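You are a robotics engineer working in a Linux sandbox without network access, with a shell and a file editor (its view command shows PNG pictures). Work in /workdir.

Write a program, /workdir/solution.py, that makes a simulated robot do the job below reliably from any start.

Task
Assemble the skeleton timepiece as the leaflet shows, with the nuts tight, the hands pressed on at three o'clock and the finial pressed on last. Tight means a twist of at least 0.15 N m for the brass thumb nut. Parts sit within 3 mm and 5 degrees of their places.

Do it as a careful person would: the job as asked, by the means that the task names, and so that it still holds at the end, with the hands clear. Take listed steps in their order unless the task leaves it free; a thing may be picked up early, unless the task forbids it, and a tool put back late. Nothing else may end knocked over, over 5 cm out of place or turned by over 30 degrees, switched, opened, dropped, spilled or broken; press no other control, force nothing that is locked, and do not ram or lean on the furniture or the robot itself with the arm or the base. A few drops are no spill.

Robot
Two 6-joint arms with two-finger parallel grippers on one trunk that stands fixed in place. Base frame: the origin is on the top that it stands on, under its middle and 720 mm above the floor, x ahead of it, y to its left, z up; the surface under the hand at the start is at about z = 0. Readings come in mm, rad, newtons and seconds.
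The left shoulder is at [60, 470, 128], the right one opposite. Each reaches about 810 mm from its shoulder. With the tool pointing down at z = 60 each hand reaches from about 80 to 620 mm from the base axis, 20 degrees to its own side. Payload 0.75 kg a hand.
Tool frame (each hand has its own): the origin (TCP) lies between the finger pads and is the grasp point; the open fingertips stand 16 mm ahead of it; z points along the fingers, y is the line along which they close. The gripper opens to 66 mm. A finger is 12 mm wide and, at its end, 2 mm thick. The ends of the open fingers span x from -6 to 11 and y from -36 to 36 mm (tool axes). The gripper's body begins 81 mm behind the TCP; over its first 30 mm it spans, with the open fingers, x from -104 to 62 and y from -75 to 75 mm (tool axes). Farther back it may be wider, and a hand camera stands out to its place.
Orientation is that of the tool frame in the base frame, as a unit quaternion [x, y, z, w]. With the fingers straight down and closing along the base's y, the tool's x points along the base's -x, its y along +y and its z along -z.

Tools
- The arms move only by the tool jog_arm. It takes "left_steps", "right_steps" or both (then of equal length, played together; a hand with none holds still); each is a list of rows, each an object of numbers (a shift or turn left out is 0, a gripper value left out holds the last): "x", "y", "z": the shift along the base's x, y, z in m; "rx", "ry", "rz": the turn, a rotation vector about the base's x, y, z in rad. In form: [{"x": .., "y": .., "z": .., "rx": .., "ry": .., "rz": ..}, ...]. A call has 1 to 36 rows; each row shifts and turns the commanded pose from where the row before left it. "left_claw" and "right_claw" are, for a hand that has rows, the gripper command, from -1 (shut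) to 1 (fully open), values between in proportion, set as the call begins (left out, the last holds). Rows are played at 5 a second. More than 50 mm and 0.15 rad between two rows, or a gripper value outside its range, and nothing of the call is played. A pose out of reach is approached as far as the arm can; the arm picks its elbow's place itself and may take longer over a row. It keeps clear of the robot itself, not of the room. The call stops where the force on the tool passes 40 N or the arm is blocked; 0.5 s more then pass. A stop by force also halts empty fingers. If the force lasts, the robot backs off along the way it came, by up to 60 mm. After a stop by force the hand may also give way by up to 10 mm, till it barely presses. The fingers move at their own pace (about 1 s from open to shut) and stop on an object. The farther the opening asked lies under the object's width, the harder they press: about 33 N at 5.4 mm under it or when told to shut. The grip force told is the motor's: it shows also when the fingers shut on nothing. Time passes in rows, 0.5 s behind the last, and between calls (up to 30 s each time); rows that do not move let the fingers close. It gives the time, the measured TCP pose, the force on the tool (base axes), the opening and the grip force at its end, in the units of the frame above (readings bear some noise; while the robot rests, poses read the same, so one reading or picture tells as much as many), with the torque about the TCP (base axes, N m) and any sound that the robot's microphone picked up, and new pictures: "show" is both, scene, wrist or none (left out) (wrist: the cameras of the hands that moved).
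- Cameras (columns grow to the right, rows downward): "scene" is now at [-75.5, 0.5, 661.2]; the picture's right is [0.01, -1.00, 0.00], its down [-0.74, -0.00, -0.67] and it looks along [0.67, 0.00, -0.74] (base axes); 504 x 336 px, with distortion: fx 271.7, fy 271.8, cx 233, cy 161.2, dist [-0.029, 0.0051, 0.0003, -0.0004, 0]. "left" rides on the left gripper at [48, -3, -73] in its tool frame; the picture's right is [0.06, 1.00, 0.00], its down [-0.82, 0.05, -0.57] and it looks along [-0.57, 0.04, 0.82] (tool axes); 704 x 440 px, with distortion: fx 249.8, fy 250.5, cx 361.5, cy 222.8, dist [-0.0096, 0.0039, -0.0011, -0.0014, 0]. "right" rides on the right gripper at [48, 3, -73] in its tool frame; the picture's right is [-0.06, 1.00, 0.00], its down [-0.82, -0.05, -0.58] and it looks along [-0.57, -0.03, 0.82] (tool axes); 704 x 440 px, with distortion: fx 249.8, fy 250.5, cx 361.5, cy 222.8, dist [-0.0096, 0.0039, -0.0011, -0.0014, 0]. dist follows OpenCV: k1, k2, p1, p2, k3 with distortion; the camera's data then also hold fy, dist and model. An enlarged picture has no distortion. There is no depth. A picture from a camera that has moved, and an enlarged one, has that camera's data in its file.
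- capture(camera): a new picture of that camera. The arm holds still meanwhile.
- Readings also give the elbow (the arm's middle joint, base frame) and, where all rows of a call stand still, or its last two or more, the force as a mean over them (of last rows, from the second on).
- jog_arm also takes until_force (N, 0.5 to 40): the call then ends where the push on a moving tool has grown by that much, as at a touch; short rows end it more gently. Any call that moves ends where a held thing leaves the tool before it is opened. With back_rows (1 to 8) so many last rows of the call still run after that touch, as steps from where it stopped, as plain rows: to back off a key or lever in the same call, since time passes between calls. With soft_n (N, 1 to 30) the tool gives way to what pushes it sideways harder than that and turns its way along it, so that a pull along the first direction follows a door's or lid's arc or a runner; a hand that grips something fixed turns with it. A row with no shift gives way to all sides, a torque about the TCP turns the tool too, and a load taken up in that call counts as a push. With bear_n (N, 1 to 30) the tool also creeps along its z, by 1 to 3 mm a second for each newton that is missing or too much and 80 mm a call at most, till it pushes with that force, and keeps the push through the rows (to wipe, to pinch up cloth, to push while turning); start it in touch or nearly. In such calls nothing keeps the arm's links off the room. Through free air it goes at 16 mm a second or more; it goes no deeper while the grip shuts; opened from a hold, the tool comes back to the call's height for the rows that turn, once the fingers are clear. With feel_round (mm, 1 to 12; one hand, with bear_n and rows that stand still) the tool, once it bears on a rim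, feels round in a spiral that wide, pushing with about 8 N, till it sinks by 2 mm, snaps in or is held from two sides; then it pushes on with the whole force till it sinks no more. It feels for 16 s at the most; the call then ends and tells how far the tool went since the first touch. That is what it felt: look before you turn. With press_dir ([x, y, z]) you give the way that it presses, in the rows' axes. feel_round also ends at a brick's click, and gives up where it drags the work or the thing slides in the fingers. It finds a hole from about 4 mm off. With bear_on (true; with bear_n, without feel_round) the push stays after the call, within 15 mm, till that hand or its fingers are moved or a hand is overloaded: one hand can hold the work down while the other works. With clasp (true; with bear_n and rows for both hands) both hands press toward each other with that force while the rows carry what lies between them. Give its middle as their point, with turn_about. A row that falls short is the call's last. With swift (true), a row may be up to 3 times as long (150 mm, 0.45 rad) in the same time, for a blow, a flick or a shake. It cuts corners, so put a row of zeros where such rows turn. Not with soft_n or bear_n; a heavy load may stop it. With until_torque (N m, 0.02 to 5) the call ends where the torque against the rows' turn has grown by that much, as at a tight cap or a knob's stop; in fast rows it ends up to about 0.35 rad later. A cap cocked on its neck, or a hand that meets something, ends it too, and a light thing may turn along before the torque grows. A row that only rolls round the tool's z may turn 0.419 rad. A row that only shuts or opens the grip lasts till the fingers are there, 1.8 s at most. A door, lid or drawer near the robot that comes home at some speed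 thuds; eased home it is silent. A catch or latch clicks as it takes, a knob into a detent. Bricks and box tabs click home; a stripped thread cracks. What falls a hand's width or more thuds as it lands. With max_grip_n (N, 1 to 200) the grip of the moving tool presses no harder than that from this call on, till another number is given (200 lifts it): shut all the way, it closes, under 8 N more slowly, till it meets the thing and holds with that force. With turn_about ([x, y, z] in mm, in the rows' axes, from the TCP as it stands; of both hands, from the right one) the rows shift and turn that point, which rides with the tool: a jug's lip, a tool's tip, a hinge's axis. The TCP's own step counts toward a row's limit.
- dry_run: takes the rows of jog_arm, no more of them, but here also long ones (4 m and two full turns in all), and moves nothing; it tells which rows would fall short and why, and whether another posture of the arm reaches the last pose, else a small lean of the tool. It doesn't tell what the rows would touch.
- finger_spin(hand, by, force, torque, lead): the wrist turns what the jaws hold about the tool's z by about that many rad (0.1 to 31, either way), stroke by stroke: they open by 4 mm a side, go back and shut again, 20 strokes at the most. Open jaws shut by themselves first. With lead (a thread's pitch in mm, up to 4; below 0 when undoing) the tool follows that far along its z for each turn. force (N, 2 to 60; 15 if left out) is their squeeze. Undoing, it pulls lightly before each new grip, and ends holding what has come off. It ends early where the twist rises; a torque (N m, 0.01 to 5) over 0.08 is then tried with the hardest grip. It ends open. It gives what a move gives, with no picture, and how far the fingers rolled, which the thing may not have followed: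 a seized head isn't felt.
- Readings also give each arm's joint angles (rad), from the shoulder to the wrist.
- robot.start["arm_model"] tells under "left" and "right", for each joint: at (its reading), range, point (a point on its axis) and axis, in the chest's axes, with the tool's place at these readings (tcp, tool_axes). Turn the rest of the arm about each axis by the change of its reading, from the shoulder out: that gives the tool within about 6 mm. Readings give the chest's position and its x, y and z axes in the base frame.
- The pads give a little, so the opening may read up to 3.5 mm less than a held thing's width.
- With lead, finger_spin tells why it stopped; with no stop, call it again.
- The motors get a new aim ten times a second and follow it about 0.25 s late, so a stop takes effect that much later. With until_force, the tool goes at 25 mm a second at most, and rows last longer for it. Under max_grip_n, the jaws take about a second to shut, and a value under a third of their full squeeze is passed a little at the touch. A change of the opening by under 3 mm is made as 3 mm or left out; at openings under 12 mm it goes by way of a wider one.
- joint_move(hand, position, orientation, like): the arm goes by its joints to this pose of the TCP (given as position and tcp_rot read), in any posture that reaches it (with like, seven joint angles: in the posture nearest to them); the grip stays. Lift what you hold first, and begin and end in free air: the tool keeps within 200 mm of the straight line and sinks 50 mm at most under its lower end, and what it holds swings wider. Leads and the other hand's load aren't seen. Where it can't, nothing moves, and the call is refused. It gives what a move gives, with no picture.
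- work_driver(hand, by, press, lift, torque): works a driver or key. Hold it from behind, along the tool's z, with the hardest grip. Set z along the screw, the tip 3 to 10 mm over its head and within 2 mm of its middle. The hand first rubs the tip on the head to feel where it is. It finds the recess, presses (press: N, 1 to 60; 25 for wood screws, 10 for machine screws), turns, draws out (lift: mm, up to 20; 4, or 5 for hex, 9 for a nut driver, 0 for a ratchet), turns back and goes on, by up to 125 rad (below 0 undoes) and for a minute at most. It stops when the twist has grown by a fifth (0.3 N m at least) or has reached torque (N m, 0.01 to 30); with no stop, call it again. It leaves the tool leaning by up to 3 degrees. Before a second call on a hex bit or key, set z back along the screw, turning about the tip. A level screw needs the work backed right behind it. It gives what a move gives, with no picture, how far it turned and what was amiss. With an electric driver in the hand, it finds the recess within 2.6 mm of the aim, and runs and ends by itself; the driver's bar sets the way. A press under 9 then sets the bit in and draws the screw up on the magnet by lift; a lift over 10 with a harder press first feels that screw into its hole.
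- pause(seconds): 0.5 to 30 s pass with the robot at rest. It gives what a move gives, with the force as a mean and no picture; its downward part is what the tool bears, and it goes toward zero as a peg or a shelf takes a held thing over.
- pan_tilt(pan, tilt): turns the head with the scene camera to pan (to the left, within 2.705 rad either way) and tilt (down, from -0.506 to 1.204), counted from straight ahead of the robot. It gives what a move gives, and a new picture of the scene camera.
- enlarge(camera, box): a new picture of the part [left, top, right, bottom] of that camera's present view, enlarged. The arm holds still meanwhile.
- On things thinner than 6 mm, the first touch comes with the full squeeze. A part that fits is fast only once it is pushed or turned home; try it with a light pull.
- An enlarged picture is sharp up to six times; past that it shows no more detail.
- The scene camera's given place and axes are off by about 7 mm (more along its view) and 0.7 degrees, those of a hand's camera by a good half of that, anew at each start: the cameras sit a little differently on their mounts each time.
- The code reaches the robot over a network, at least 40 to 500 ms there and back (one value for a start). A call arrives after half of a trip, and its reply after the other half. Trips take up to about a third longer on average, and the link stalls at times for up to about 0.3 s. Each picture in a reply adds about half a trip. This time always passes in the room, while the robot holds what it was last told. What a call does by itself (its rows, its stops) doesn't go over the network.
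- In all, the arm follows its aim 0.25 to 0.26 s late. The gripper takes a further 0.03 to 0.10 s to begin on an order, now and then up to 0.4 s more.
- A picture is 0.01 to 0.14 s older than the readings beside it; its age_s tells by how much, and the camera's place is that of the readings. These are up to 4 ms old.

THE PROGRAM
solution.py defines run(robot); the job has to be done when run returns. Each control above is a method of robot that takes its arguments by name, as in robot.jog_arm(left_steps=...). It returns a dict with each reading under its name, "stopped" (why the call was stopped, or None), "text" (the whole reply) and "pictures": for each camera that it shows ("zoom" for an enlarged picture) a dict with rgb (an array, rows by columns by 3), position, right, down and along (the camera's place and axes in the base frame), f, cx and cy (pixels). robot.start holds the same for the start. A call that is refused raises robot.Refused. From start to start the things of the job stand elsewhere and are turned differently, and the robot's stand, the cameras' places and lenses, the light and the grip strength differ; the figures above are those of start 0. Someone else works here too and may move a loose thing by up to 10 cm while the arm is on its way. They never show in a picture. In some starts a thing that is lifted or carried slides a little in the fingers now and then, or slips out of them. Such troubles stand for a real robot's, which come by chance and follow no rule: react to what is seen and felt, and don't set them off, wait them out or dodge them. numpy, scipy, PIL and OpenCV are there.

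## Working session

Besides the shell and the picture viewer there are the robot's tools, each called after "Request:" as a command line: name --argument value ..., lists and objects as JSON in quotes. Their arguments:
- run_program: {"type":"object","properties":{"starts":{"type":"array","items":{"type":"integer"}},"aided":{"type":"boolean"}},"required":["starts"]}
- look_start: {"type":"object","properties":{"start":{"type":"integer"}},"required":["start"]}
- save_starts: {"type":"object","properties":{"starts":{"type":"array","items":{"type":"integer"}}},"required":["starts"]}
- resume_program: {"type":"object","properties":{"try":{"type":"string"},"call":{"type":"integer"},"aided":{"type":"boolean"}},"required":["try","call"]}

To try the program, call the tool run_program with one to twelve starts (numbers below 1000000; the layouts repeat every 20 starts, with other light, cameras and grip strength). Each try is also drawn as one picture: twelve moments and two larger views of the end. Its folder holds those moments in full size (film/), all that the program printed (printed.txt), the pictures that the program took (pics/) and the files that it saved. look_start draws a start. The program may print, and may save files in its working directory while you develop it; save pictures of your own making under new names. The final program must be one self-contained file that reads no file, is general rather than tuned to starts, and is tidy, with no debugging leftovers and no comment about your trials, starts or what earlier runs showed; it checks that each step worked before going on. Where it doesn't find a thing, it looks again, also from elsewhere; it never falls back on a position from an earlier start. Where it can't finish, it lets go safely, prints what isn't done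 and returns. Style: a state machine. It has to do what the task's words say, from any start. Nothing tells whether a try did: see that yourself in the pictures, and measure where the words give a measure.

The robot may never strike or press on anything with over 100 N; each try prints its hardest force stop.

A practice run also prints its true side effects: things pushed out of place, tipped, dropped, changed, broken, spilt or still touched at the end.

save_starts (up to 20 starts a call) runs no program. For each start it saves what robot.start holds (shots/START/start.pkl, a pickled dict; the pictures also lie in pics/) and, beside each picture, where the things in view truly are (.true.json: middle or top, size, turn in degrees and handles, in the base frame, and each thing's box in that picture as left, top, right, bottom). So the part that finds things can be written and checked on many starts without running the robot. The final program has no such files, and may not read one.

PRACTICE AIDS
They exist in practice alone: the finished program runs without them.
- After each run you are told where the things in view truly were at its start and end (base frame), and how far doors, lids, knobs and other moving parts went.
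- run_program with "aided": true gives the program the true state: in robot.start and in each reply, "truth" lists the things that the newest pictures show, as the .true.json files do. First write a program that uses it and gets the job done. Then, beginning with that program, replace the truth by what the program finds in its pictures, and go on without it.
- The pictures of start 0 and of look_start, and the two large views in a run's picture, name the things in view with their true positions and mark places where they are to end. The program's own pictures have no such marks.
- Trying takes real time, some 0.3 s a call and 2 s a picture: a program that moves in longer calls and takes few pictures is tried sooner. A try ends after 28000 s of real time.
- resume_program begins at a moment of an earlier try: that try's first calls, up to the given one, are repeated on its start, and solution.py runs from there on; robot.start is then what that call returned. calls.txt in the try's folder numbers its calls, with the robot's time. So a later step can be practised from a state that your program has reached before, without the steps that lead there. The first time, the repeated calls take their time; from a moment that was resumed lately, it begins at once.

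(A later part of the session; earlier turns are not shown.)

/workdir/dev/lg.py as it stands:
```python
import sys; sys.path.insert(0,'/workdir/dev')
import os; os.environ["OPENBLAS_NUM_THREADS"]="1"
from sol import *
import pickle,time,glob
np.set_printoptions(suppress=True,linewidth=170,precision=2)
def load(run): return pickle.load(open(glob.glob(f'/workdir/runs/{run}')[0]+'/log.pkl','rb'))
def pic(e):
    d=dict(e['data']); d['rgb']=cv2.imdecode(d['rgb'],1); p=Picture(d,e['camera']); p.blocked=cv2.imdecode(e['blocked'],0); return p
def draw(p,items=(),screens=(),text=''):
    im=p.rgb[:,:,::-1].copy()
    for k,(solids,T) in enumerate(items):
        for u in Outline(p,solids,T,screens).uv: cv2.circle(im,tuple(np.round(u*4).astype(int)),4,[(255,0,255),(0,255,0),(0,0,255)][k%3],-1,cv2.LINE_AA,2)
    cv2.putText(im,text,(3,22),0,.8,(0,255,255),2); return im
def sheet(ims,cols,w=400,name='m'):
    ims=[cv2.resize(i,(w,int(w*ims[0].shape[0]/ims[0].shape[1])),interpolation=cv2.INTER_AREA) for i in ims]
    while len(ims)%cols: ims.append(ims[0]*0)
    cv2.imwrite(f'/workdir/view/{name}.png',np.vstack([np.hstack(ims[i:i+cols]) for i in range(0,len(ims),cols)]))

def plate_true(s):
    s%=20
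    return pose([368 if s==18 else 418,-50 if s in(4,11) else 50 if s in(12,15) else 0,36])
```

```bash
cd /workdir; cat src/d_parts.py src/f_arm.py
```

```text
# ------------------------------------------------------------------- parts
# A part's frame has its origin in the middle of its foot and z up its bore.

class Kind:
    """A kind of part: its shape, and the bands (radius, from z, to z) where fingers may hold it.

    It is `keyed` if it matters which way it points. `plainness` tells how readily its edges
    are met in pictures, `vividness` how well its colours usually stand out.
    """

    def __init__(self, name, solids, bands=(), keyed=False, reversible=False, plainness=1.0, vividness=0.55):
        self.name, self.solids, self.bands = name, solids, bands
        self.keyed, self.reversible, self.plainness, self.vividness = keyed, reversible, plainness, vividness
        self.corners = np.vstack([solid.corners() for solid in solids])
        self.height = self.corners[:, 2].max()
        self.centre = EZ * (self.height + self.corners[:, 2].min()) / 2
        self.radius = np.linalg.norm(self.corners - self.centre, axis=1).max()
        self.lumps = [solid.corners() for solid in solids] if self.radius > 100 else [self.corners]
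        self.painted = [(solid, solid.corners()) for solid in solids if solid.colour is not None]

    def distance(self, X):
        return np.minimum.reduce([solid.distance(X) for solid in self.solids])

    def resting_tilts(self):
        """The tilts at which the part lies still on a level."""
        tilts = rad(np.arange(-1, 181))
        height = -(np.c_[np.sin(tilts), 0 * tilts, np.cos(tilts)] @ (self.corners - self.centre).T).min(1)
        return [tilt for tilt, a, b, c in zip(tilts[1:], height, height[1:], height[2:]) if b < min(a, c) - 0.02]


class Thing:
    """A part, or the plate, with its best known pose."""

    def __init__(self, kind, T):
        self.kind, self.T, self.mounted = kind, T, False

    @property
    def middle(self):
        return apply(self.T, self.kind.centre)


def arbor(z):
    """The steel tube of a wheel, split where its disc sits."""
    return [Round(STEEL, 0, z, 5.75, bore=2.5, edges="bwi"), Round(STEEL, z, 44, 5.75, bore=2.5, edges="twi")]


def wheel(name, colour, top, tips, roots, inner, plainness=1.0):
    disc = [Round(None, top - 2, top, tips, bore=inner, edges="tb"),
            Round(None, top - 2, top, roots, bore=inner, edges="t"),
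            Round(colour, top - 2, top, (tips + roots) / 2 - 0.3, bore=inner, edges="i"),
            Round(STEEL, top - 9, top - 3, 7.5, edges="")]
    return Kind(name, arbor(top - 2) + disc, [(5.75, top, 44)], plainness=plainness)


def pointer(name, half_width, shoulder, length):
    blade = [(5.5, -half_width), (shoulder, -half_width), (length, 0), (shoulder, half_width), (5.5, half_width)]
    return Kind(name, [Slab(DARK, 0, 1.5, blade, 1), Round(DARK, 0, 10, 6.2, bore=2.5)], [(6.2, 0, 10)], keyed=True, plainness=0.9)


def anchor_arms():
    pieces = [(5, -2.2), (16.4, 10.9), (15.4, 14.9), (3.3, -0.1)], [(16.4, 10.9), (19.6, 18.4), (15.4, 19.4), (15.4, 14.9)]
    pieces += tuple([(-x, y) for x, y in piece[::-1]] for piece in pieces)
    return [Slab(DARK, 27.9, 31.7, piece) for piece in pieces]


def disc_mark(z, r, at=(0, 0)):
    return Round(DARK, z - 0.1, z + 0.01, r, edges="t", at=at)


BARREL = Kind("mainspring barrel", [Round(BRASS, 0, 12, 25, bore=2.5, edges="bwi"), Round(BRASS, 12, 14, 28.8, edges=""),
                                    Round(None, 12, 14, 29.8, edges="tb"), Round(None, 12, 14.01, 27.8, edges="t"),
                                    arbor(14)[1]], [(5.75, 14, 44)], plainness=1.1, vividness=0.75)
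CENTRE = wheel("center wheel", BRASS, 19, 26.8, 24.8, 22)
THIRD = wheel("third wheel", BRASS, 23, 22.8, 20.8, 18)
FOURTH = wheel("fourth wheel", BRASS, 27, 19.8, 17.8, 15)
ESCAPE = wheel("escape wheel", STEEL, 31, 14.2, 12.2, 10, 0.87)
ANCHOR = Kind("pallet anchor", arbor(28) + anchor_arms(), [(5.75, 32, 44)], keyed=True, vividness=0.33)
STEM = Kind("bell stem", [Round(DARK, 0, 50, 8, bore=3.5)], [(8, 0, 50)], reversible=True, vividness=0.38)
PILLAR = Kind("brass pillar", [Round(BRASS, 0, 4, 9, bore=3.5), Round(BRASS, 4, 41, 7, edges="w"),
                               Round(BRASS, 41, 45, 9, bore=3.5)], [(7, 5, 40)], reversible=True, plainness=0.9)
BELL = Kind("steel bell", [Round(None, 0, 8, 26, edges="bw"), Round(STEEL, 8, 14, 24, 22, edges=""),
                           Round(STEEL, 14, 19.9, 22, 10, edges=""), disc_mark(20, 3.7)], [(26, 0, 8)],
            plainness=1.15, vividness=0.8)
BRIDGE = Kind("bridge bar", [Slab(BRASS, 0, 8, rectangle(10, 124), 4), disc_mark(8, 3.5, (0, 112)),
                             disc_mark(8, 3.5, (0, -112)), disc_mark(8, 2.5, (0, 32))], [(10, 0, 8)], keyed=True)
NUT = Kind("brass thumb nut", [Round(BRASS, 0, 4, 7, bore=3.35, edges="bwi"), Round(None, 3.9, 4, 7, edges="t"),
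                               Round(BRASS, 4, 13, 11, bore=3.35, edges=""), Round(BRASS, 12.9, 13, 11, bore=3.35, edges="i"),
                               Round(None, 4, 13, 11.5, bore=3.35, edges="tbw"),
                               Round(None, 4, 13, 11, bore=3.35, edges="t")], [(11.5, 4, 13)], plainness=1.2, vividness=0.6)
DIAL = Kind("clock face", [Round(None, 0, 4, 6, edges=""), Round(BRASS, 4, 13, 28),
                           Round(STEEL, 13, 13.4, 27.05, edges="t"), disc_mark(13.4, 2.96)], [(28, 4, 13)], keyed=True, vividness=0.7)
HOUR = pointer("hour hand", 2.5, 11.9, 16.9)
MINUTE = pointer("minute hand", 1.5, 18.2, 26.2)
FINIAL = Kind("finial", [Round(BRASS, 0, 8.5, 6.5, bore=2.5, edges="bwi"), Round(BRASS, 8.5, 10.7, 6.5, 5.95, edges="tw"),
                         Round(BRASS, 10.7, 12.4, 5.95, 3.5, edges="w"), Round(BRASS, 12.4, 13, 3.5, 1, edges="")], [(6.5, 0, 9)],
              plainness=0.88)

# The plate's frame has its origin in the middle of the brass sheet, on top. Its pins stand in a row along y.
ROW = -22
BELL_STUD = (38, -50)
STUDS = [(ROW, 118), (ROW, -106), BELL_STUD]
TALL_PIN = (ROW, 38)
STUD_TOP, PIN_TOP, TALL_PIN_TOP = 62.7, 40, 90
MAT, TABLE, PLATE_LEVEL = 10, 0, 36


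def pin(at, top):
    return [Round(STEEL, 0, top - 2, 2, edges="bw", at=at), Round(STEEL, top - 2, top, 2, 0.9, edges="tw", at=at)]


def stud(at):
    return [Round(STEEL, 0, 52, 3, edges="bw", at=at), Round(STEEL, 52, STUD_TOP - 0.6, 3, edges="w", at=at),
            Round(STEEL, STUD_TOP - 0.6, STUD_TOP, 3, 2.4, edges="t", at=at)]


PLATE_BODY = [Slab(BRASS, -22, -5, rectangle(72.2, 134.4), 8), Slab(BRASS, -1.4, 0, rectangle(65.05, 127.55), 4)]
PLATE_POSTS = sum([pin((ROW, y), PIN_TOP) for y in (75, 4, -26, -53, -80)] + [stud(at) for at in STUDS],
                  pin(TALL_PIN, TALL_PIN_TOP))
PLATE = Kind("plate", PLATE_BODY + PLATE_POSTS, keyed=True)
KINDS = [BARREL, CENTRE, THIRD, FOURTH, ESCAPE, ANCHOR, STEM, PILLAR, BELL, NUT, DIAL, HOUR, MINUTE, FINIAL]


class Step:
    """One step of the leaflet: which part goes on which post, how high it sits, and which way it points."""

    def __init__(self, kind, post, top, height, yaw=0, fixing=None, mouth=0, bore=(0, 0)):
        self.kind, self.fixing = kind, fixing
        self.tip = np.array([*post, top], float)
        self.mouth = np.array([*bore, mouth], float)
        self.seat = pose([*post, height], rot(EZ * rad(yaw))) @ pose([-bore[0], -bore[1], 0])
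        self.travel = top - height - mouth


LEAFLET = [
    Step(BARREL, (ROW, 75), PIN_TOP, 0),
    Step(CENTRE, TALL_PIN, TALL_PIN_TOP, 0),
    Step(THIRD, (ROW, 4), PIN_TOP, 0),
    Step(FOURTH, (ROW, -26), PIN_TOP, 0),
    Step(ESCAPE, (ROW, -53), PIN_TOP, 0),
    Step(ANCHOR, (ROW, -80), PIN_TOP, 0),
    Step(STEM, BELL_STUD, STUD_TOP, 0),
    *[Step(PILLAR, post, STUD_TOP, 0) for post in STUDS[:2]],
    Step(BELL, BELL_STUD, STUD_TOP, 33, mouth=17),
    Step(BRIDGE, TALL_PIN, TALL_PIN_TOP, 45, bore=(0, 32)),
    *[Step(NUT, post, STUD_TOP, 53, fixing="screw") for post in STUDS],
    Step(DIAL, TALL_PIN, TALL_PIN_TOP, 53),
    Step(HOUR, TALL_PIN, TALL_PIN_TOP, 66.4, yaw=-90, fixing="press"),
    Step(MINUTE, TALL_PIN, TALL_PIN_TOP, 76.4, fixing="press"),
    Step(FINIAL, TALL_PIN, TALL_PIN_TOP, 86.4, fixing="press"),
]


# -------------------------------------------------------------------- arms

class Mishap(Exception):
    """A step went wrong in a way that can be tried again."""


JOINTS = [0, 1, 3, 4, 5, 6]
OPEN = 66
TIP = np.array([2.5, 0, 16])


def tool_axes(bearing, lean):
    """The fingers point down, leaning out along a bearing; the camera is on the side behind that bearing."""
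    return rot(EZ * bearing) @ rot(EY * (np.pi - lean))


def finger_section(back, opening, side):
    """The four corners of a finger, so far back from its tip (tool frame)."""
    near, far = 7.4 + 0.2 * back + 0.9 * max(back - 52, 0), -2.4 - 0.35 * back
    inner, outer = opening / 2 + 0.1 * back, opening / 2 + 1.6 + 0.46 * back
    return np.array([[x, side * y, TIP[2] - back] for x in (near, far) for y in (inner, outer)])


def finger_edges(opening):
    lines = []
    for side in (-1, 1):
        tip, back = finger_section(0, opening, side), finger_section(30, opening, side)
        for A, B, n in (tip[1], back[1], 16), (tip[2], back[2], 14), (tip[0], tip[2], 10):
            lines.append((A + 0.06 * (B - A), A + 0.94 * (B - A), n))
    return [Lines(lines)]


class Arm:
    """One arm: its kinematics, its joints' friction, its gripper and its camera.

    Joint angles are those that the motors read; poses are true ones, as far as `errors`
    (six joint offsets, a small turn of the camera and a small shift of the hand) is known.
    """

    def __init__(self, robot, side):
        self.robot, self.side = robot, side
        start, model = robot.start, robot.start["arm_model"][side]
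        points = np.array(model["point"])[JOINTS]
        upper = points[2] - points[1]
        self.shoulder = points[1] + start["chest position"]
        self.links = np.linalg.norm([upper, points[4] - points[2], model["tcp"] - points[4]], axis=1)
        self.sign = np.sign(model["axis"][0][2])
        self.knee = np.arctan2(cross(model["axis"][1], EZ) @ upper, upper[2]) - model["at"][1]
        self.range = np.array(model["range"])[JOINTS]
        self.range[2, 0], self.range[3], self.range[4, 0] = self.knee + 0.25, (-1.9, 1.9), 0.2
        self.errors = np.zeros(12)
        self.note(start)
        self.lose_aim()
        self.friction = np.array([6, 13, 8, 3, 2, 4]) / 1000
        self.told_mount = inv(self.forward(self.q)) @ self.told_camera(start["pictures"][side])
        self.mount = self.told_mount
        self.wide = Picture(start["pictures"][side], self.camera())
        self.mat = np.array([85.0, 120.0, 150.0])

    # Kinematics

    def forward(self, q):
        waist = rot(EZ * self.sign * q[0])
        upper, fore = waist @ rot(EY * (q[1] + self.knee)), waist @ rot(EY * (q[1] + q[2]))
        hand = fore @ rot(EZ * self.sign * q[3]) @ rot(EY * q[4]) @ rot(EZ * self.sign * q[5])
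        return pose(self.shoulder + np.c_[upper[:, 2], fore[:, 2], hand[:, 2]] @ self.links, hand)

    def inverse(self, T):
        """Joint angles for a pose or an array of poses; out of reach, the arm is stretched."""
        R, (a, b, c) = T[..., :3, :3], self.links
        x, y, z = np.moveaxis(T[..., :3, 3] - c * R[..., 2] - self.shoulder, -1, 0)
        waist = np.arctan2(y, x)
        bend = np.arccos(np.clip((x * x + y * y + z * z - a * a - b * b) / (2 * a * b), -1, 1))
        upper = np.arctan2(np.hypot(x, y), z) - np.arctan2(b * np.sin(bend), a + b * np.cos(bend))
        M = Rotation.from_euler("ZY", np.stack([waist, upper + bend], -1)).inv().as_matrix() @ R
        return np.stack([self.sign * waist, upper - self.knee, bend + self.knee,
                         self.sign * np.arctan2(M[..., 1, 2], M[..., 0, 2]), np.arccos(np.clip(M[..., 2, 2], -1, 1)),
                         self.sign * np.arctan2(M[..., 2, 1], -M[..., 2, 0])], -1)

    def joints(self, T):
        return self.inverse(T @ pose(-self.errors[9:])) - self.errors[:6]

    def leeway(self, T):
        """How far the joints are from their limits at a pose (negative: out of reach)."""
        q = self.joints(T)
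        return np.minimum(q - self.range[:, 0], self.range[:, 1] - q).min(-1)

    def tool(self, q=None):
        return self.forward((self.q if q is None else q) + self.errors[:6]) @ pose(self.errors[9:])

    def camera(self, errors=None):
        errors = self.errors if errors is None else errors
        return self.forward(self.q + errors[:6]) @ moved(self.mount, errors[6:], TIP)

    def bearing(self, point):
        return heading(point - self.shoulder)

    # Moving

    def note(self, reply):
        side = self.side
        self.q = self.inverse(pose(reply[side + "_position"], Rotation.from_quat(reply[side + "_tcp_rot"]).as_matrix()))
        self.opening = reply[side + "_grip_width"]
        self.force, self.torque = np.array(reply[side + "_wrist_force"]), np.array(reply[side + "_torque"])
        self.stopped, self.text = reply["stopped"], reply["text"]

    def command(self, aims, opening=None, **options):
        """Sends the motors' aim through these joint angles."""
        rows, before = [], self.forward(self.aim)
        for aim in aims:
            after = self.forward(aim)
            step = np.r_[(after[:3, 3] - before[:3, 3]) / 1000, rotvec(after[:3, :3] @ before[:3, :3].T)]
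            n = int(max(np.linalg.norm(step[:3]) / 0.049, np.linalg.norm(step[3:]) / 0.149)) + 1
            rows += [dict(zip(("x", "y", "z", "rx", "ry", "rz"), map(float, step / n)))] * n
            before = after
        if opening is not None:
            options[self.side + "_claw"] = float(np.clip(2 * opening / OPEN - 1, -1, 1))
        self.aim = aims[-1]
        for first in range(0, len(rows), 36):
            self.note(self.robot.jog_arm(**{self.side + "_steps": rows[first:first + 36]}, **options))
            if self.stopped:
                self.lose_aim()
                raise Mishap(self.stopped)

    def lose_aim(self):
        """After the robot has moved its aim by itself, takes it to be where the arm is."""
        self.aim, self.due, self.sure, self.way = self.q.copy(), self.q.copy(), False, np.zeros(6)

    def fix_aim(self):
        """In free air, sets the motors' aim to a known pose."""
        T = self.forward(self.aim)
        self.note(self.robot.joint_move(hand=self.side, position=T[:3, 3].tolist(), like=np.insert(self.aim, 2, 0).tolist(),
                                        orientation=Rotation.from_matrix(T[:3, :3]).as_quat().tolist()))
        self.due, self.sure, self.way = self.q.copy(), True, np.zeros(6)

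    def play(self, q):
        """How far each joint trails its aim; the shoulder's friction grows with its load."""
        wrist = self.forward(q) @ pose(-self.links[2] * EZ)
        return self.friction * [1, 0.42 + np.hypot(*(wrist[:3, 3] - self.shoulder)[:2]) / 900, 1, 1, 1, 1]

    def follow(self, path, opening=None, touching=False, **options):
        """Moves the joints through a path. A joint that turns back is first led across its friction.

        The path begins where the joints are or, when `touching` something, where they would be without it.
        """
        aims, aim, q = [], self.aim, self.due if touching else self.q
        for goal in path:
            step = goal - q
            step[(np.abs(step) < 0.0007) & (step * self.way <= 0)] = 0
            way = np.where(step == 0, self.way, np.sign(step))
            aim, q, self.way = aim + step + (way - self.way) * self.play(goal), q + step, way
            aims.append(aim)
        self.due = q
        self.command(aims, opening, **options)

    def line(self, start, end, pace=45):
        """Joint angles along a straight move, `pace` mm or less to a row."""
        shift, twist = end[:3, 3] - start[:3, 3], rotvec(end[:3, :3] @ start[:3, :3].T)
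        n = int(max(np.linalg.norm(shift) / pace, np.linalg.norm(twist) / 0.13)) + 1
        poses = np.array([pose(start[:3, 3] + s * shift, rot(s * twist) @ start[:3, :3]) for s in np.arange(1, n + 1) / n])
        if self.leeway(poses).min() < -0.12:
            raise Mishap("the way is out of reach")
        return list(self.joints(poses))

    def arc(self, start, end):
        """Joint angles along an even move of all joints."""
        coarse = np.array([self.forward(q) for q in np.linspace(start, end, 9)])
        length = np.linalg.norm(np.diff(coarse[:, :3, 3], axis=0), axis=1).max() * 8
        twist = max(np.linalg.norm(rotvec(B[:3, :3] @ A[:3, :3].T)) for A, B in zip(coarse, coarse[1:])) * 8
        return list(np.linspace(start, end, int(max(length / 46, twist / 0.14)) + 2)[1:])

    def travel(self, T, opening=None):
        """Swings the arm to a pose, never lower on the way than a straight line would be."""
        if not self.sure:
            self.fix_aim()
        path = self.arc(self.q, self.joints(T))
        poses = np.array([self.tool(q) for q in path])
        poses[:, 2, 3] = np.maximum(poses[:, 2, 3], np.linspace(self.tool()[2, 3], T[2, 3], len(path) + 1)[1:])
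        self.follow([high if leeway > 0 else q for q, high, leeway in zip(path, self.joints(poses), self.leeway(poses))], opening)

    def glide(self, T, pace=45, opening=None):
        self.follow(self.line(self.tool(), T, pace), opening)

    def steer(self, T, point, pace=8, touching=False):
        """A short move that brings one point of the tool exactly to where pose T has it.

        Turning a joint back is inexact, so joints are left still where the others can make up for them.
        """
        def error(q):
            tool = self.tool(q)
            return np.r_[apply(tool, point) - apply(T, point), rotvec(tool @ inv(T))] / [0.2, 0.2, 0.7, 0.006, 0.006, 0.012]

        start, goal = self.due if touching else self.q, self.joints(T)
        J = np.stack([error(goal + 1e-4 * e) / 1e-4 for e in np.eye(6)], 1)
        leverage, plans = (J ** 2).sum(0), []
        for still in product((False, True), repeat=6):
            still, miss = np.array(still), start - goal
            miss[~still] = np.linalg.lstsq(J[:, ~still], -J[:, still] @ miss[still], rcond=None)[0]
            doubt = np.where(still, 0, np.where((goal + miss - start) * self.way > 0, 0.0005, 0.001 + 0.12 * self.friction))
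            plans.append((((J @ miss) ** 2).sum() + leverage @ doubt ** 2, goal + miss))
        end = min(plans, key=lambda plan: plan[0])[1]
        rows = int(np.linalg.norm((self.tool(start) - T)[:3, 3]) / pace) + 2
        self.follow(list(np.linspace(start, end, rows)[1:]) + [end], touching=touching)

    def set_fingers(self, opening, **options):
        self.command([self.aim], opening, **options)

    def gauge_friction(self):
        """Rocks all joints to and fro, and takes their friction from how far they trail."""
        here, lags = self.aim, []
        for way in (1, -1, 1, -1):
            self.command([here - way * 0.035] * 2 + [here - way * 0.02, here - way * 0.01, here, here])
            lags.append(way * (here - self.q))
        self.friction = 0.75 * np.clip(np.mean(lags, axis=0) * self.friction / self.play(here), 0.001, 0.025) + 0.25 * self.friction
        self.way = -np.ones(6)
        trace('friction', self.friction * 1000, np.array(lags) * 1000)  #dev

    # Seeing

    @staticmethod
    def told_camera(data):
        return pose(data["position"], square_up(np.c_[data["right"], data["down"], data["along"]]))

    def picture(self, X=None, masked=True):
        """A new picture: the whole view, or an enlargement that takes in the points X."""
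        if X is None:
            data = self.robot.capture(camera=self.side)["pictures"][self.side]
        else:
            data = self.robot.enlarge(camera=self.side, box=self.box(X))["pictures"]["zoom"]
        self.q = self.inverse(self.told_camera(data) @ inv(self.told_mount))
        picture = Picture(data, self.camera())
        if masked:
            self.mask_fingers(picture)
        if X is None:
            mat = mat_colour(picture)
            self.mat = self.mat if mat is None else mat
        return picture

    def box(self, X):
        self.wide.camera, size = self.camera(), self.wide.size
        uv = np.clip(self.wide.project(X), 0, size)
        span = np.ceil(size * np.clip((np.ptp(uv, axis=0) / size).max(), 1 / 6, 1)).astype(int)
        corner = np.clip((uv.min(0) + uv.max(0) - span) / 2, 0, size - span).astype(int)
        return [int(v) for v in np.r_[corner, corner + span]]

    def mask_fingers(self, picture):
        for side in (-1, 1):
            for backs in (-0.6, 50), (50, 72):
                sections = np.vstack([finger_section(back, self.opening - 0.8, side) for back in backs])
                sections += [[0.7, 0, 0], [0.7, 1.2 * side, 0], [-0.7, 0, 0], [-0.7, 1.2 * side, 0]] * 2
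                picture.block(apply(self.tool(), sections))

    def find_mount(self):
        """Finds where the camera truly sits, from the fingertips' outline at two openings."""
        views = []
        for opening in (24, OPEN):
            self.set_fingers(opening)
            span = TIP + [[x, y, 0] for x in (-28, 22) for y in (-self.opening / 2 - 22, self.opening / 2 + 22)]
            views.append((self.picture(apply(self.tool(), span), masked=False), self.opening))
        tool, prior = self.tool(), stiffness(0.001, 8)
        toward = unit(apply(tool, TIP) - self.camera()[:3, 3])
        guesses = [pose(toward * depth) @ tool for depth in np.arange(-12, 12.1, 1.5)]
        fits = [seek_edges(picture, finger_edges(opening), guesses, TIP, prior, 12) for picture, opening in views]
        if min(fit.support for fit in fits) < 0.5:
            raise Mishap("the fingertips were not made out")
        weights = [fit.information[3:, 3:] for fit in fits]
        tip = np.linalg.solve(sum(weights), sum(w @ fit.pivot for w, fit in zip(weights, fits)))
        self.mount = pose(TIP - apply(inv(tool), tip)) @ self.mount

    def viewpoint(self, point, distance, bearing, lean, slant):
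        """The tool's pose from which the camera sees a point at a slant to the fingers."""
        R = tool_axes(bearing, lean)
        return pose(point - R @ (self.mount[:3, 3] + distance * rot(-slant * EY) @ EZ), R)
```

```bash
cd /workdir; cat src/g_plate.py src/h_scene.py src/i_grasp.py
```

```text
# ------------------------------------------------- the plate and calibration

PLATE_MARKS = PLATE_BODY[1:] + PLATE_POSTS


def seek_plate(picture, mat, near, reach):
    """Looks for the plate in a wide picture, within reach of a pose; gives its fit or None."""
    plan, T = Plan(picture, mat, near[:3, 3], reach + 190, 0.35), near
    for reach, step in (reach, 0.12), (20, 0.03):
        area, T = max((plan.match(PLATE, T @ turn(EZ * k * step), reach) for k in range(-4, 5)), key=lambda m: m[0])
    if area < 9000:
        return None
    scale = picture.scale(T[:3, 3])
    reaches = np.round(np.array([12, 12, 9, 6, 4, 3]) * scale) + 1
    fit = fit_edges([picture], PLATE_BODY[:1], T, np.zeros(3), stiffness(0.05, 15), reaches)
    guesses = [fit.T @ pose(shift) for shift in np.vstack([np.zeros(3), 5 * np.eye(3), -5 * np.eye(3)])]
    fit = max((fit_edges([picture], PLATE.solids, T, np.zeros(3), stiffness(0.05, 10), (6, 5, 4, 3, 3, 2)) for T in guesses),
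              key=lambda fit: fit.support)
    return fit if fit.support > 0.6 else None


def track_plate(picture, T, screens=(), reach=6, turns=0.02):
    """Fits the plate in an enlarged picture, starting from a pose that may be some mm off."""
    near = apply(inv(T), picture.on_level(picture.size / 2, PLATE_LEVEL + 30)[0])
    centre = np.clip(near, PLATE.corners.min(0), PLATE.corners.max(0))
    away = unit(apply(T, centre) - picture.eye)
    guesses = [pose(away * depth * reach) @ T for depth in (-0.8, -0.4, 0, 0.4, 0.8)]
    return seek_edges(picture, PLATE_MARKS, guesses, centre, stiffness(turns, 8), reach, screens)


class Calibration:
    """Learns the arms' errors and the plate's place from views of the plate (a Kalman filter)."""

    def __init__(self, arms):
        self.arms = arms
        self.x = np.zeros(3 + 12 * len(arms))
        self.P = np.diag(np.r_[500, 500, 1, np.tile([0.03, 0.02, 0.02, 0.05, 0.03, 0.05] + [0.007] * 3 + [1.2] * 3, len(arms))] ** 2)

    @staticmethod
    def plate_at(x):
        return pose([x[0], x[1], PLATE_LEVEL], rot(EZ * x[2]))

    def forget_plate(self):
        self.P[:3], self.P[:, :3] = 0, 0
        self.P[:3, :3] = np.diag([500.0, 500, 1]) ** 2

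    def share(self, arm):
        first = 3 + 12 * self.arms.index(arm)
        return slice(first, first + 12)

    def learn(self, arm, fit):
        """Takes in a fit of the plate in the arm's latest picture; gives the plate's pose."""
        seen, pivot, own = inv(arm.camera()) @ fit.T, apply(inv(fit.T), fit.pivot), self.share(arm)

        def misfit(x):
            T, plate = arm.camera(x[own]) @ seen, self.plate_at(x)
            return np.r_[rotvec(T[:3, :3] @ plate[:3, :3].T), apply(T, pivot) - apply(plate, pivot)]

        x = self.x
        for _ in range(4):
            r = misfit(x)
            H = np.stack([(misfit(x + 1e-5 * e) - r) / 1e-5 for e in np.eye(len(x))], 1)
            jitter = H[:, own][:, :6] * [0.002, 0.002, 0.002, 0.004, 0.003, 0.008]
            noise = 2 * np.linalg.inv(fit.information + stiffness(1, 300)) + jitter @ jitter.T
            gain = self.P @ H.T @ np.linalg.inv(H @ self.P @ H.T + noise)
            x = self.x - gain @ (r + H @ (self.x - x))
        self.x, self.P = x, self.P - gain @ H @ self.P
        for each in self.arms:
            each.errors = x[self.share(each)]
        return self.plate_at(x)


# ------------------------------------------------------------------- scene

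BENCH, BENCH_HALF, BENCH_DENSITY = np.array([400.0, 0, 12]), np.array([320, 560]), 0.7
CARRY_HEIGHT = 150


def bench_plan(picture, mat):
    return Plan(picture, mat, BENCH, BENCH_HALF, BENCH_DENSITY)


def signed_distance(mask):
    out, within = (cv2.distanceTransform(m.astype(np.uint8), cv2.DIST_L2, 5) for m in (~mask, mask))
    return np.minimum(out, 1000) / BENCH_DENSITY - np.minimum(within, 1000) / BENCH_DENSITY


class Scene:
    """What is known to be on the bench: the plate, the parts, the mat, and low or bulky clutter."""

    def __init__(self):
        self.plate = Thing(PLATE, pose([400, 0, PLATE_LEVEL]))
        self.parts = []
        self.maps = None

    def things(self, without=None):
        return [thing for thing in [self.plate] + self.parts if thing is not without]

    def screens(self, point, reach, without=None):
        return [(thing.kind.solids, thing.T) for thing in self.things(without)
                if np.linalg.norm(thing.middle - point) < reach + thing.kind.radius]

    def move_plate(self, T):
        shift = T @ inv(self.plate.T)
        for thing in [self.plate] + [part for part in self.parts if part.mounted]:
            thing.T = shift @ thing.T

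    def accounts_for(self, picture, point):
        """Whether a known part is seen at a point."""
        return any(picture.covers(apply(part.T, part.kind.corners), point, 4) for part in self.parts)

    def map_clutter(self, views):
        """Marks what no view shows as ground and no known thing accounts for."""
        blue = ground = low = strange = False
        for picture, mat in views:
            plan = bench_plan(picture, mat)
            near, unknown = plan.within(430), ~plan.covered(self.things())
            blue, ground = blue | plan.blue & near, ground | (plan.ground > 0.7) & near
            low = low | (plan.small() > 0.5) & unknown & near
            strange = strange | (plan.strange() > 0.5) & unknown
        blue = cv2.morphologyEx(blue.astype(np.uint8), cv2.MORPH_OPEN, np.ones((15, 15), np.uint8))
        mat = cv2.fillConvexPoly(np.zeros_like(blue), cv2.boxPoints(cv2.minAreaRect(cv2.findNonZero(blue))).astype(np.int32), 1)
        covered = np.zeros_like(blue)
        cv2.fillConvexPoly(covered, cv2.convexHull(self.cells(apply(self.plate.T, PLATE.corners))), 1)
        masks = mat > 0, low & ~ground, bulky(strange & ~ground & (covered == 0), BENCH_DENSITY)
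        self.maps = np.dstack([signed_distance(mask) for mask in masks])

    @staticmethod
    def cells(X):
        cells = (np.clip(X[..., :2] - BENCH[:2], -BENCH_HALF, BENCH_HALF - 3) + BENCH_HALF) * BENCH_DENSITY
        return np.round(cells).astype(np.int32)

    def aside(self, X):
        """How far points are, seen from above, from the mat, from low clutter and from bulky things."""
        if self.maps is None:
            return np.zeros(len(X)), np.full(len(X), 100.0), 560 - X[:, 0]
        cells = self.cells(X)
        return self.maps[cells[:, 1], cells[:, 0]].T

    def free_places(self, part):
        """The roomiest level place for a part in each of some stretches of the bench."""
        X = np.array([[x, y, 35.0] for x in range(170, 500, 10) for y in range(-300, 300, 10)])
        mat, low, bulk = self.aside(X)
        gaps = [thing.kind.distance(apply(inv(thing.T), X - EZ * 15)) for thing in self.things(part)]
        room = np.minimum.reduce(gaps + [low + 8, bulk - 20, np.abs(mat) + 14]) - min(part.kind.radius, 30)
        X[:, 2], merit = np.where(mat < 0, MAT, TABLE), np.minimum(room, 30) - 0.02 * np.abs(X[:, 0] - 300) - 5 * (mat > 0)
        stretches = [np.flatnonzero((X[:, 1] >= y) & (X[:, 1] < y + 120) & (room > 10)) for y in range(-300, 300, 120)]
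        return [X[stretch[merit[stretch].argmax()]] for stretch in stretches if len(stretch)]

    def distance(self, X, without=None, floor_allowance=0):
        """How far each point is from everything (up to 25 mm). Clutter is given a cautious height."""
        flat = X.reshape(-1, 3)
        z, (mat, low, bulk) = flat[:, 2], self.aside(flat)
        d = np.minimum.reduce([np.minimum(z - TABLE, outside(mat, z, -99, MAT)) + floor_allowance,
                               outside(low, z, -99, 24), outside(bulk - 8, z, -99, 95 - np.minimum(bulk, 0))])
        for thing in self.things(without):
            corners = apply(thing.T, thing.kind.corners)
            near = np.flatnonzero(z < corners[:, 2].max() + 25)
            near = near[((flat[near, :2] > corners.min(0)[:2] - 25) & (flat[near, :2] < corners.max(0)[:2] + 25)).all(1)]
            d[near] = np.minimum(d[near], thing.kind.distance(apply(inv(thing.T), flat[near])))
        return np.minimum(d, 25).reshape(X.shape[:-1])


@lru_cache(64)
def hand_points(opening):
    """Points on the fingers and the gripper's body (tool frame), and the extra room that each needs."""
    points, room = [], []
    for back in (0, 3, 7, 12, 18, 25, 33, 42, 52, 62):
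        for side in (-1, 1):
            a, b, c, d = finger_section(back, opening, side)
            rim = [a, b, c, d, (a + c) / 2, (b + d) / 2] + [(a + b) / 2, (c + d) / 2, (3 * b + d) / 4, (b + 3 * d) / 4] * (back > 20)
            points += rim
            room += [0.06 * back] * len(rim)
    body = [(x, y, -81) for x in np.linspace(-104, 62, 10) for y in np.linspace(-75, 75, 9)]
    body += [(x, y, z) for z in (-100, -125) for x in (-104, 70) for y in np.linspace(-75, 75, 9)]
    body += [(x, y, -68) for x in (38, 62) for y in (-22, 0, 22)]
    return np.vstack([points, body]), np.r_[room, [9] * len(body)]


# ------------------------------------------------------------ grasp planning

PAD = TIP - 4 * EZ
SPINS = np.array([turn(EZ * a) for a in rad(np.arange(0, 360, 10))])
NEVER = 1000.0


class Hold:
    """A way of holding a part: the tool's pose in the part's frame, closing along y."""

    def __init__(self, kind, band, pitch, height):
        radius, low, high = band
        self.pitch, self.width = pitch, 2 * radius
        self.opening = min(OPEN, self.width + 13)
        self.T = pose(EZ * height, tool_axes(0, pitch)) @ pose(-PAD)
        x, _, z = apply(inv(self.T), np.outer(np.arange(low + 0.25, high, 0.5), EZ)).T
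        back = TIP[2] - z
        self.contact = 0.5 * ((back > 1) & (back < 24) & (x > -1 - 0.35 * back) & (x < 6 + 0.2 * back)).sum()
        self.cost = 12 * np.exp(-self.contact / 4)
        self.others = [solid for solid in kind.solids if kind is not BRIDGE and (isinstance(solid, Slab) or solid.r0 > radius + 0.6)]

    def spin_costs(self, kind):
        """What it costs, for each of the SPINS, that the shut fingers come near the rest of the part."""
        if kind is BRIDGE:
            return np.where(np.abs(SPINS[:, 1, 0]) > 0.999, 0, NEVER)
        X = placed((SPINS if kind.keyed else SPINS[:1]) @ self.T, hand_points(self.width)[0])
        gap = np.minimum.reduce([solid.distance(X).min(-1) for solid in self.others] + [np.full(len(X), 9)])
        return np.broadcast_to(np.where(gap < 1, NEVER, np.maximum(3.5 - gap, 0) ** 2), len(SPINS))


def holds(kind):
    for band in kind.bands:
        low, high = band[1:]
        for pitch in rad(np.arange(-170, 181, 10)):
            for height in np.linspace(low + 1, high - 1, int(np.clip((high - low) / 2.2, 4, 7))):
                hold = Hold(kind, band, pitch, height)
                if hold.contact >= 3:
                    yield hold


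def placed(poses, X):
    return X @ np.swapaxes(poses[..., :3, :3], -1, -2) + poses[..., None, :3, 3]


def pose_costs(arm, scene, poses, opening, lift, without):
    """How awkward and how cramped each pose of the tool is, coming down to it from `lift` mm above."""
    costs = np.full(len(poses), NEVER)
    lean = np.arccos(-np.clip(poses[:, 2, 2], -1, 1))
    leeway = np.minimum(arm.leeway(poses), arm.leeway(raised(poses, lift)))
    able = np.flatnonzero((lean < rad(62)) & (leeway > 0.08))
    if len(able):
        X, room = hand_points(opening)
        hand = placed(poses[able], X)
        gaps = scene.distance(hand, without, 3.5) - room
        tips = np.concatenate([hand[:, :36] + EZ * z for z in (10, 22, 36)], axis=1)
        gap = np.minimum(gaps.min(1), scene.distance(tips, without, 3.5).min(1))
        costs[able] = (0.25 * np.maximum(6 - gap, 0) ** 2 + 8 * np.maximum(1 - gap, 0) + 4 * lean[able] ** 2
                       + 30 * np.maximum(0.35 - leeway[able], 0) ** 2 + 0.15 * np.abs(arm.joints(poses[able])[:, 5]))
    return costs


class Move:
    """A planned move of one part: the tool's pose in the part's frame, and where the part is to go."""

    def __init__(self, cost, arm, part, hold=None, flip=None, grip=None, goal=None):
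        self.cost, self.arm, self.part, self.hold, self.flip, self.grip, self.goal = cost, arm, part, hold, flip, grip, goal
        self.final = False


class Planner:
    """Finds the best way for one arm to take up a part and to put it down elsewhere."""

    def __init__(self, arm, scene, part, T):
        self.arm, self.scene, self.part = arm, scene, part
        self.picks, kind = [], part.kind
        flips = [np.eye(4)] + [pose(2 * kind.centre, rot(EX * np.pi))] * kind.reversible
        for hold in holds(kind):
            for flip in flips:
                poses = T @ flip @ SPINS @ hold.T
                if poses[:, 2, 2].min() < -0.45:
                    costs = hold.cost + hold.spin_costs(kind) + 25 * poses[:, 2, 1] ** 2 * (abs(T[2, 2]) < 0.5)
                    able = costs < NEVER
                    costs[able] += pose_costs(arm, scene, poses[able], hold.opening, 60, part)
                    if costs.min() < NEVER:
                        self.picks.append((hold, flip, costs))
        self.picks.sort(key=lambda pick: pick[2].min())

    def best(self, goals, lift, keyed):
        """The best move to one of these poses of the part; if keyed, goal k goes with spin k."""
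        best = Move(NEVER, self.arm, self.part)
        for hold, flip, picks in self.picks:
            if picks.min() >= best.cost:
                break
            puts = pose_costs(self.arm, self.scene, goals @ hold.T, min(OPEN, hold.width + 8), lift, self.part)
            i, j = ((picks + puts).argmin(),) * 2 if keyed else (picks.argmin(), puts.argmin())
            if picks[i] + puts[j] < best.cost:
                best = Move(picks[i] + puts[j], self.arm, self.part, hold, flip, SPINS[i] @ hold.T, goals[j] @ inv(SPINS[i]))
        return best

    def to_seat(self, step):
        move = self.best(self.scene.plate.T @ step.seat @ SPINS, step.travel + step.mouth[2] + 20, step.kind.keyed)
        move.final = True
        return move


def lying(kind, place, tilt):
    """The poses, one for each of the SPINS, in which a part rests on a place at a tilt about its y."""
    R = rot(EY * tilt)
    return pose(place) @ SPINS @ pose(EZ * -((kind.corners - kind.centre) @ R[2]).min() - R @ kind.centre, R)


def plan_move(arms, scene, part, step):
    """The best move for a part: to its seat, or to a free place from where that is easier."""
    planners = [Planner(arm, scene, part, part.T) for arm in arms]
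    best = min((planner.to_seat(step) for planner in planners), key=lambda move: move.cost)
    if best.cost < 14 or part.kind is BRIDGE:
        return best
    kind, places, total = part.kind, scene.free_places(part), best.cost - 8
    relays = []
    for place in places:
        T = lying(kind, place, 0)[0] @ turn(rotvec(scene.plate.T @ step.seat))
        relays.append((min((planner.best(T @ SPINS, 30, kind.keyed) for planner in planners), key=lambda move: move.cost), T))
    for relay, T in sorted(relays, key=lambda item: item[0].cost):
        if relay.cost < total - 2:
            onward = min(Planner(arm, scene, part, T).to_seat(step).cost for arm in arms)
            if relay.cost + onward < total:
                best, total = relay, relay.cost + onward
    tilts = [tilt for tilt in kind.resting_tilts() if 0 < tilt < angle(part.T[:3, 2], EZ) - 0.4]
    if total > 60 and tilts and not kind.reversible:
        goals = np.concatenate([lying(kind, place, way * tilts[0]) for place in places for way in (1, -1)])
        best = min([best] + [planner.best(goals, 30, False) for planner in planners], key=lambda move: move.cost)
    return best
```

```bash
cd /workdir; cat src/j_scout.py dev/tail.py; cat dev/v2.py
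```

```text
# ------------------------------------------------------- getting about, looking

# Views of the plate for the left arm (mirrored for the right): place on the plate, distance, bearing, lean.
PLATE_VIEWS = [((0, 0), 330, 0, 10), ((0, 60), 230, -50, 15), ((0, 0), 250, -70, 30), ((0, -30), 200, -20, 35),
               ((0, 60), 280, -150, 0), ((0, 40), 330, 40, 5), ((-20, 30), 170, -60, 25), ((0, 30), 260, -10, 15),
               ((0, 20), 300, -40, 5), ((0, 50), 220, 20, 20)]
CELLS = [(200, 130), (350, 130), (500, 130), (500, 380), (350, 380), (200, 380)]


class Scout:
    """Moves the arms about above the bench, and keeps the scene up to date with their cameras."""

    def __init__(self, robot):
        self.arms = [Arm(robot, "left"), Arm(robot, "right")]
        self.calibration = Calibration(self.arms)
        self.scene = Scene()
        self.false_leads = []

    @staticmethod
    def rest(arm):
        point = arm.shoulder * [1, 0.85, 0] + [220, 0, 260]
        T = pose(point, tool_axes(arm.bearing(point), 0))
        if np.linalg.norm(arm.tool()[:3, 3] - point) > 40:
            arm.travel(T)

    def travel(self, arm, T, opening=None):
        """Takes one arm to a pose, with the other out of its way."""
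        self.rest(self.arms[1 - self.arms.index(arm)])
        arm.travel(T, opening)

    def nearest_arm(self, point):
        return min(self.arms, key=lambda arm: np.linalg.norm(arm.shoulder - point))

    def view(self, arm, point, distance, bearing=0.0, lean=0.1, slant=0.17):
        """Takes the camera to where it sees a point, as nearly in the wanted way as it can."""
        X, room = hand_points(OPEN)
        ways = [(abs(extra) + 0.3 * pull + farther / 150, farther, pull, extra)
                for extra in rad(np.arange(-10, 50, 5)) for pull in (0, 0.3, 0.6, 1) for farther in (0, 20, 45, 80)]
        for _, farther, pull, extra in sorted(ways):
            T = arm.viewpoint(point, distance + farther, bearing + pull * wrap(arm.bearing(point) - bearing), lean + extra, slant)
            hand = apply(T, X)
            if arm.leeway(T) > 0.15 and hand[:, 2].min() > CARRY_HEIGHT and (self.scene.distance(hand) - room).min() > 10:
                self.travel(arm, T, OPEN)
                return True
        return False

    # The plate

    def sight_plate(self, arm, view, reach):
        """Looks at the plate in one way, and learns from it if it shows well."""
        (x, y), distance, bearing, lean = view
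        if not self.view(arm, apply(self.scene.plate.T, [x, -arm.sign * y, 20]), distance, -arm.sign * rad(bearing), rad(lean)):
            return False
        mounted = [part for part in self.scene.parts if part.mounted]
        fit = seek_plate(arm.picture(), arm.mat, self.scene.plate.T, reach)
        if fit is None:
            return False
        shift = fit.T @ inv(self.scene.plate.T)
        screens = [(part.kind.solids, shift @ part.T) for part in mounted]
        picture = arm.picture(apply(fit.T, PLATE.corners))
        fit = fit_edges([picture], PLATE_MARKS, fit.T, np.zeros(3), stiffness(0.02, 5), (6, 4, 3, 2, 2), screens)
        if fit.support < 0.7:
            return False
        self.scene.move_plate(self.calibration.learn(arm, fit))
        return True

    def calibrate(self, arm):
        arm.find_mount()
        good = 0
        for view in PLATE_VIEWS:
            good += self.sight_plate(arm, view, 40 if good else 150)
            if good == 6:
                break
        if good < 3:
            raise Mishap("the plate was not made out")
        arm.gauge_friction()

    # The parts

    def missing(self, kinds):
        """Those of the kinds of which fewer parts are known than the leaflet needs."""
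        known = [part.kind for part in self.scene.parts]
        return [kind for kind in kinds if known.count(kind) < sum(step.kind is kind for step in LEAFLET)]

    def accept(self, guess):
        """Notes a guessed part, unless its place is taken or all of its kind are mounted."""
        kind, middle = guess.kind, apply(guess.T, guess.kind.centre)
        taken = [part.middle for part in self.scene.parts] + [point for other, point in self.false_leads if other is kind]
        mounted = sum(part.kind is kind and part.mounted for part in self.scene.parts)
        if mounted == sum(step.kind is kind for step in LEAFLET) or any(np.linalg.norm(middle - point) < 9 for point in taken):
            return False
        self.scene.parts.append(Thing(kind, guess.T))
        return True

    def examine(self, spots, wanted, bearing):
        """Looks closely at spots (each with the picture that showed it); gives the looks that left doubt."""
        doubts, tried = [], []
        for seen_in, point in spots:
            near = [other for other in tried if np.linalg.norm(point - other) < 12]
            near += [doubt for doubt in doubts if np.linalg.norm(point - doubt.point) < 24]
            arm = self.nearest_arm(point)
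            if near or self.scene.accounts_for(seen_in, point) or not set(self.missing(wanted)) - {BRIDGE}:
                continue
            tried.append(point)
            if self.view(arm, point, 220, bearing, slant=0.45):
                sighting = Sighting(arm.picture(point + ring(52, 0, 8)), arm.mat, point)
                while not self.scene.accounts_for(sighting.picture, point):
                    guess = sighting.identify(KINDS, self.scene.things(), False)
                    if not (guess and guess.trust > 0.66 and self.accept(guess)):
                        doubts.append(sighting)
                        break
        return doubts

    def resolve(self, doubts, wanted):
        """Tries the missing kinds, in any posture, on close looks that showed no part standing flat."""
        weak = []
        for sighting in doubts:
            kinds = [kind for kind in self.missing(wanted) if kind is not BRIDGE]
            if kinds and not self.scene.accounts_for(sighting.picture, sighting.point):
                guess = sighting.identify(kinds, self.scene.things(), True)
                if guess and guess.trust > 0.55 and not (guess.trust > 0.7 and self.accept(guess)):
                    weak.append(guess)
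        for guess in sorted(weak, key=lambda guess: -guess.trust):
            if self.missing([guess.kind]):
                self.accept(guess)

    def sweep(self, points, wanted, bearing=0.0):
        """Looks down on these points, then closely at what stands out there; gives the wide pictures."""
        views, doubts, faint = [], [], []
        for arm in self.arms:
            spots = []
            for point in points:
                if self.nearest_arm(point) is arm and self.view(arm, point, 330, bearing):
                    picture = arm.picture()
                    views.append((picture, arm.mat))
                    if BRIDGE in self.missing(wanted):
                        fit = seek_bridge(picture, arm.mat, pose(point), 200, self.scene.things())
                        if fit and fit.support > 0.6:
                            self.scene.parts.append(Thing(BRIDGE, fit.T))
                    spots += [(strength, picture, picture.on_level(picture.project(spot), 24)[0])
                              for spot, strength in bench_plan(picture, arm.mat).spots(self.scene.things(), 385)]
            doubts += self.examine([spot[1:] for spot in spots if spot[0] > 0.6], wanted, bearing)
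            faint += [spot for spot in spots if spot[0] <= 0.6]
        self.resolve(doubts, wanted)
        faint = [spot[1:] for spot in sorted(faint, key=lambda spot: -spot[0]) if not self.scene.accounts_for(*spot[1:])]
        self.resolve(self.examine(faint[:6], wanted, bearing), wanted)
        return views

    def survey(self, wanted, bearing=0.0):
        points = [np.array([x, side * y, 20.0]) for side in (1, -1) for x, y in CELLS]
        self.scene.map_clutter(self.sweep(points, wanted, bearing))




# ======================================================= DEV TAIL (not part of the final program)
import pickle as _pk, sys as _sys, time as _time, traceback as _tb
np.set_printoptions(suppress=True, linewidth=170, precision=2)
_LOG = []
STOP = int(open('/workdir/dev/stop.txt').read())
Job._defaults = dict(done=0, mishaps=0, searches=0, last_seen=None)
_state = dict(calls=0, truth=None, t=0)


class _Spy:
    def __init__(self, robot):
        self._r = robot; self.start = robot.start; self.Refused = robot.Refused

    def __getattr__(self, name):
        f = getattr(self._r, name)

        def call(**kw):
            r = f(**kw); _state['calls'] += 1; _state['t'] = r.get('t', _state['t'])
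            if r.get('truth'): _state['truth'] = r['truth']
            if r.get('stopped'): print('   [stopped #%d %s] %s' % (_state['calls'], name, r['stopped']))
            _state['last'] = r
            return r
        return call


_picture = Arm.picture


def trace(*a):
    print('#%d' % _state['calls'], *['%.2f' % v if isinstance(v, float) else np.round(v, 1) if isinstance(v, np.ndarray) else v for v in a])


def mark(*items):
    """Notes shapes to draw on the newest logged picture."""
    _LOG[-1].setdefault('marks', []).extend((k.name, T.copy()) for k, T in items)


def _logged(self, X=None, masked=True):
    p = _picture(self, X, masked); d = dict(list(_state['last']['pictures'].values())[0])
    d['rgb'] = cv2.imencode('.png', d['rgb'])[1]
    _LOG.append(dict(tag=_sys._getframe(1).f_code.co_name, call=_state['calls'], side=self.side, data=d, camera=p.camera, wide=X is None, q=self.q.copy(), aim=self.aim.copy(),
                     tool=self.tool(), opening=self.opening, mat=self.mat, mount=self.mount, errors=self.errors.copy(), blocked=cv2.imencode('.png', p.blocked)[1], truth=_state['last'].get('truth'), X=X))
    return p


Arm.picture = _logged
_run = run
_BYNAME = {k.name: k for k in KINDS + [BRIDGE, PLATE]}


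def _dump(o):
    """Plain-data copy of the job (classes by name), so that it pickles whatever the module is called."""
    memo = {}
    def go(o):
        if id(o) in memo: return memo[id(o)]
        if isinstance(o, Enum): return ('__E', o.name)
        if isinstance(o, Kind): return ('__K', o.name)
        if isinstance(o, Step): return ('__S', LEAFLET.index(o))
        if isinstance(o, (list, tuple)): return type(o)(go(v) for v in o)
        if isinstance(o, dict): return {go(k): go(v) for k, v in o.items()}
        if type(o).__name__ in globals() and hasattr(o, '__dict__') and globals()[type(o).__name__] is type(o):
            d = memo[id(o)] = {'__class': type(o).__name__}
            d.update({k: go(v) for k, v in o.__dict__.items() if k not in ('robot', 'tone', 'slopes')})
            return d
        return o
    return go(o)


def _undump(o, robot):
    memo = {}
    def go(o):
        if id(o) in memo: return memo[id(o)]
        if isinstance(o, tuple) and len(o) == 2 and isinstance(o[0], str) and o[0] == '__E': return State[o[1]]
        if isinstance(o, tuple) and len(o) == 2 and isinstance(o[0], str) and o[0] in ('__K', '__S'): return _BYNAME[o[1]] if o[0] == '__K' else LEAFLET[o[1]]
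        if isinstance(o, (list, tuple)): return type(o)(go(v) for v in o)
        if isinstance(o, dict) and '__class' in o:
            x = memo[id(o)] = object.__new__(globals()[o['__class']])
            x.__dict__.update({k: go(v) for k, v in o.items() if k != '__class'})
            if isinstance(x, Arm): x.robot = robot
            if isinstance(x, Picture): x.slopes = {}
            return x
        if isinstance(o, dict): return {go(k): go(v) for k, v in o.items()}
        return o
    return go(o)


def _snap(job, tag=''):
    import gzip
    with gzip.open('snap_%d.pkl' % _state['calls'], 'wb', 1) as f: _pk.dump(_dump(job), f)


def _resume(robot, run, call):
    import gzip
    _state['calls'] = call
    return _undump(_pk.load(gzip.open('/workdir/runs/%s/snap_%d.pkl' % (run, call))), robot)


def _snapping(name):
    f = getattr(Job, name, None)
    def g(self):
        _snap(self); _state['state'] = name
        open('snaps.txt', 'a').write('%d %s %s\n' % (_state['calls'], name, getattr(self, 'done', '')))
        return f(self)
    if f: setattr(Job, name, g)


for _n in ('choose', 'align', 'screw', 'press'): _snapping(_n)


def _job(robot):
    """The job and state of the snapshot named in dev/resume.txt."""
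    run, call = open('/workdir/dev/resume.txt').read().split()[:2]
    job = Job.__new__(Job); job.__dict__.update(getattr(Job, '_defaults', {})); job.__dict__.update(_resume(robot, run, int(call)).__dict__)
    name = [l.split()[1] for l in open('/workdir/runs/%s/snaps.txt' % run) if l.split()[0] == call][-1]
    for arm in job.scout.arms:
        if arm.side + '_position' in robot.start: arm.note(robot.start)
        if not hasattr(arm, 'way'): del arm.play; arm.lose_aim(); arm.friction = np.array([6, 13, 8, 3, 2, 4]) / 1000
    return job, State[name.upper()]


def _main(robot):
    if '_experiment' in globals(): return _experiment(robot)
    if robot.start.get('t', 0) > 0.5:
        job, state = _job(robot); job.run(state)
    else: _run(robot)


def run(robot):
    t0 = _time.time()
    try:
        _main(_Spy(robot))
    except Exception:
        print(''.join(_tb.format_exc().splitlines(True)[-7:]))
    finally:
        _pk.dump(_LOG, open('log.pkl', 'wb'))
        print('calls', _state['calls'], 'pictures', len(_LOG), 'robot time', _state['t'], 'wall', round(_time.time() - t0), 'cpu', round(_time.process_time()))
"""v2.py RUN first last [cols width]: logged pictures between two call numbers, with their marks"""
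from lg import *
B={k.name:k for k in KINDS+[BRIDGE,PLATE]}
L=load(sys.argv[1]); a,b=int(sys.argv[2]),int(sys.argv[3]); ims=[]
for e in L:
    if a<=e['call']<=b:
        M=e.get('marks',[]); p=pic(e); im=p.rgb[:,:,::-1].copy()
        if max(im.shape)<900: im=cv2.resize(im,None,fx=1,fy=1)
        for k,(n,T) in enumerate(M):
            for u in Outline(p,PLATE_MARKS if n=='plate' else B[n].solids,T,[(B[m].solids,U) for m,U in M if m!=n]).uv: cv2.circle(im,tuple(np.round(u*4).astype(int)),4,[(255,0,255),(0,255,0),(0,0,255)][k%3],-1,cv2.LINE_AA,2)
        cv2.putText(im,'%d %s'%(e['call'],e['tag']),(3,22),0,.8,(0,255,255),2); ims.append(im)
cols=int(sys.argv[4]) if len(sys.argv)>4 else 3
sheet(ims,cols,int(sys.argv[5]) if len(sys.argv)>5 else 1900//cols)
```

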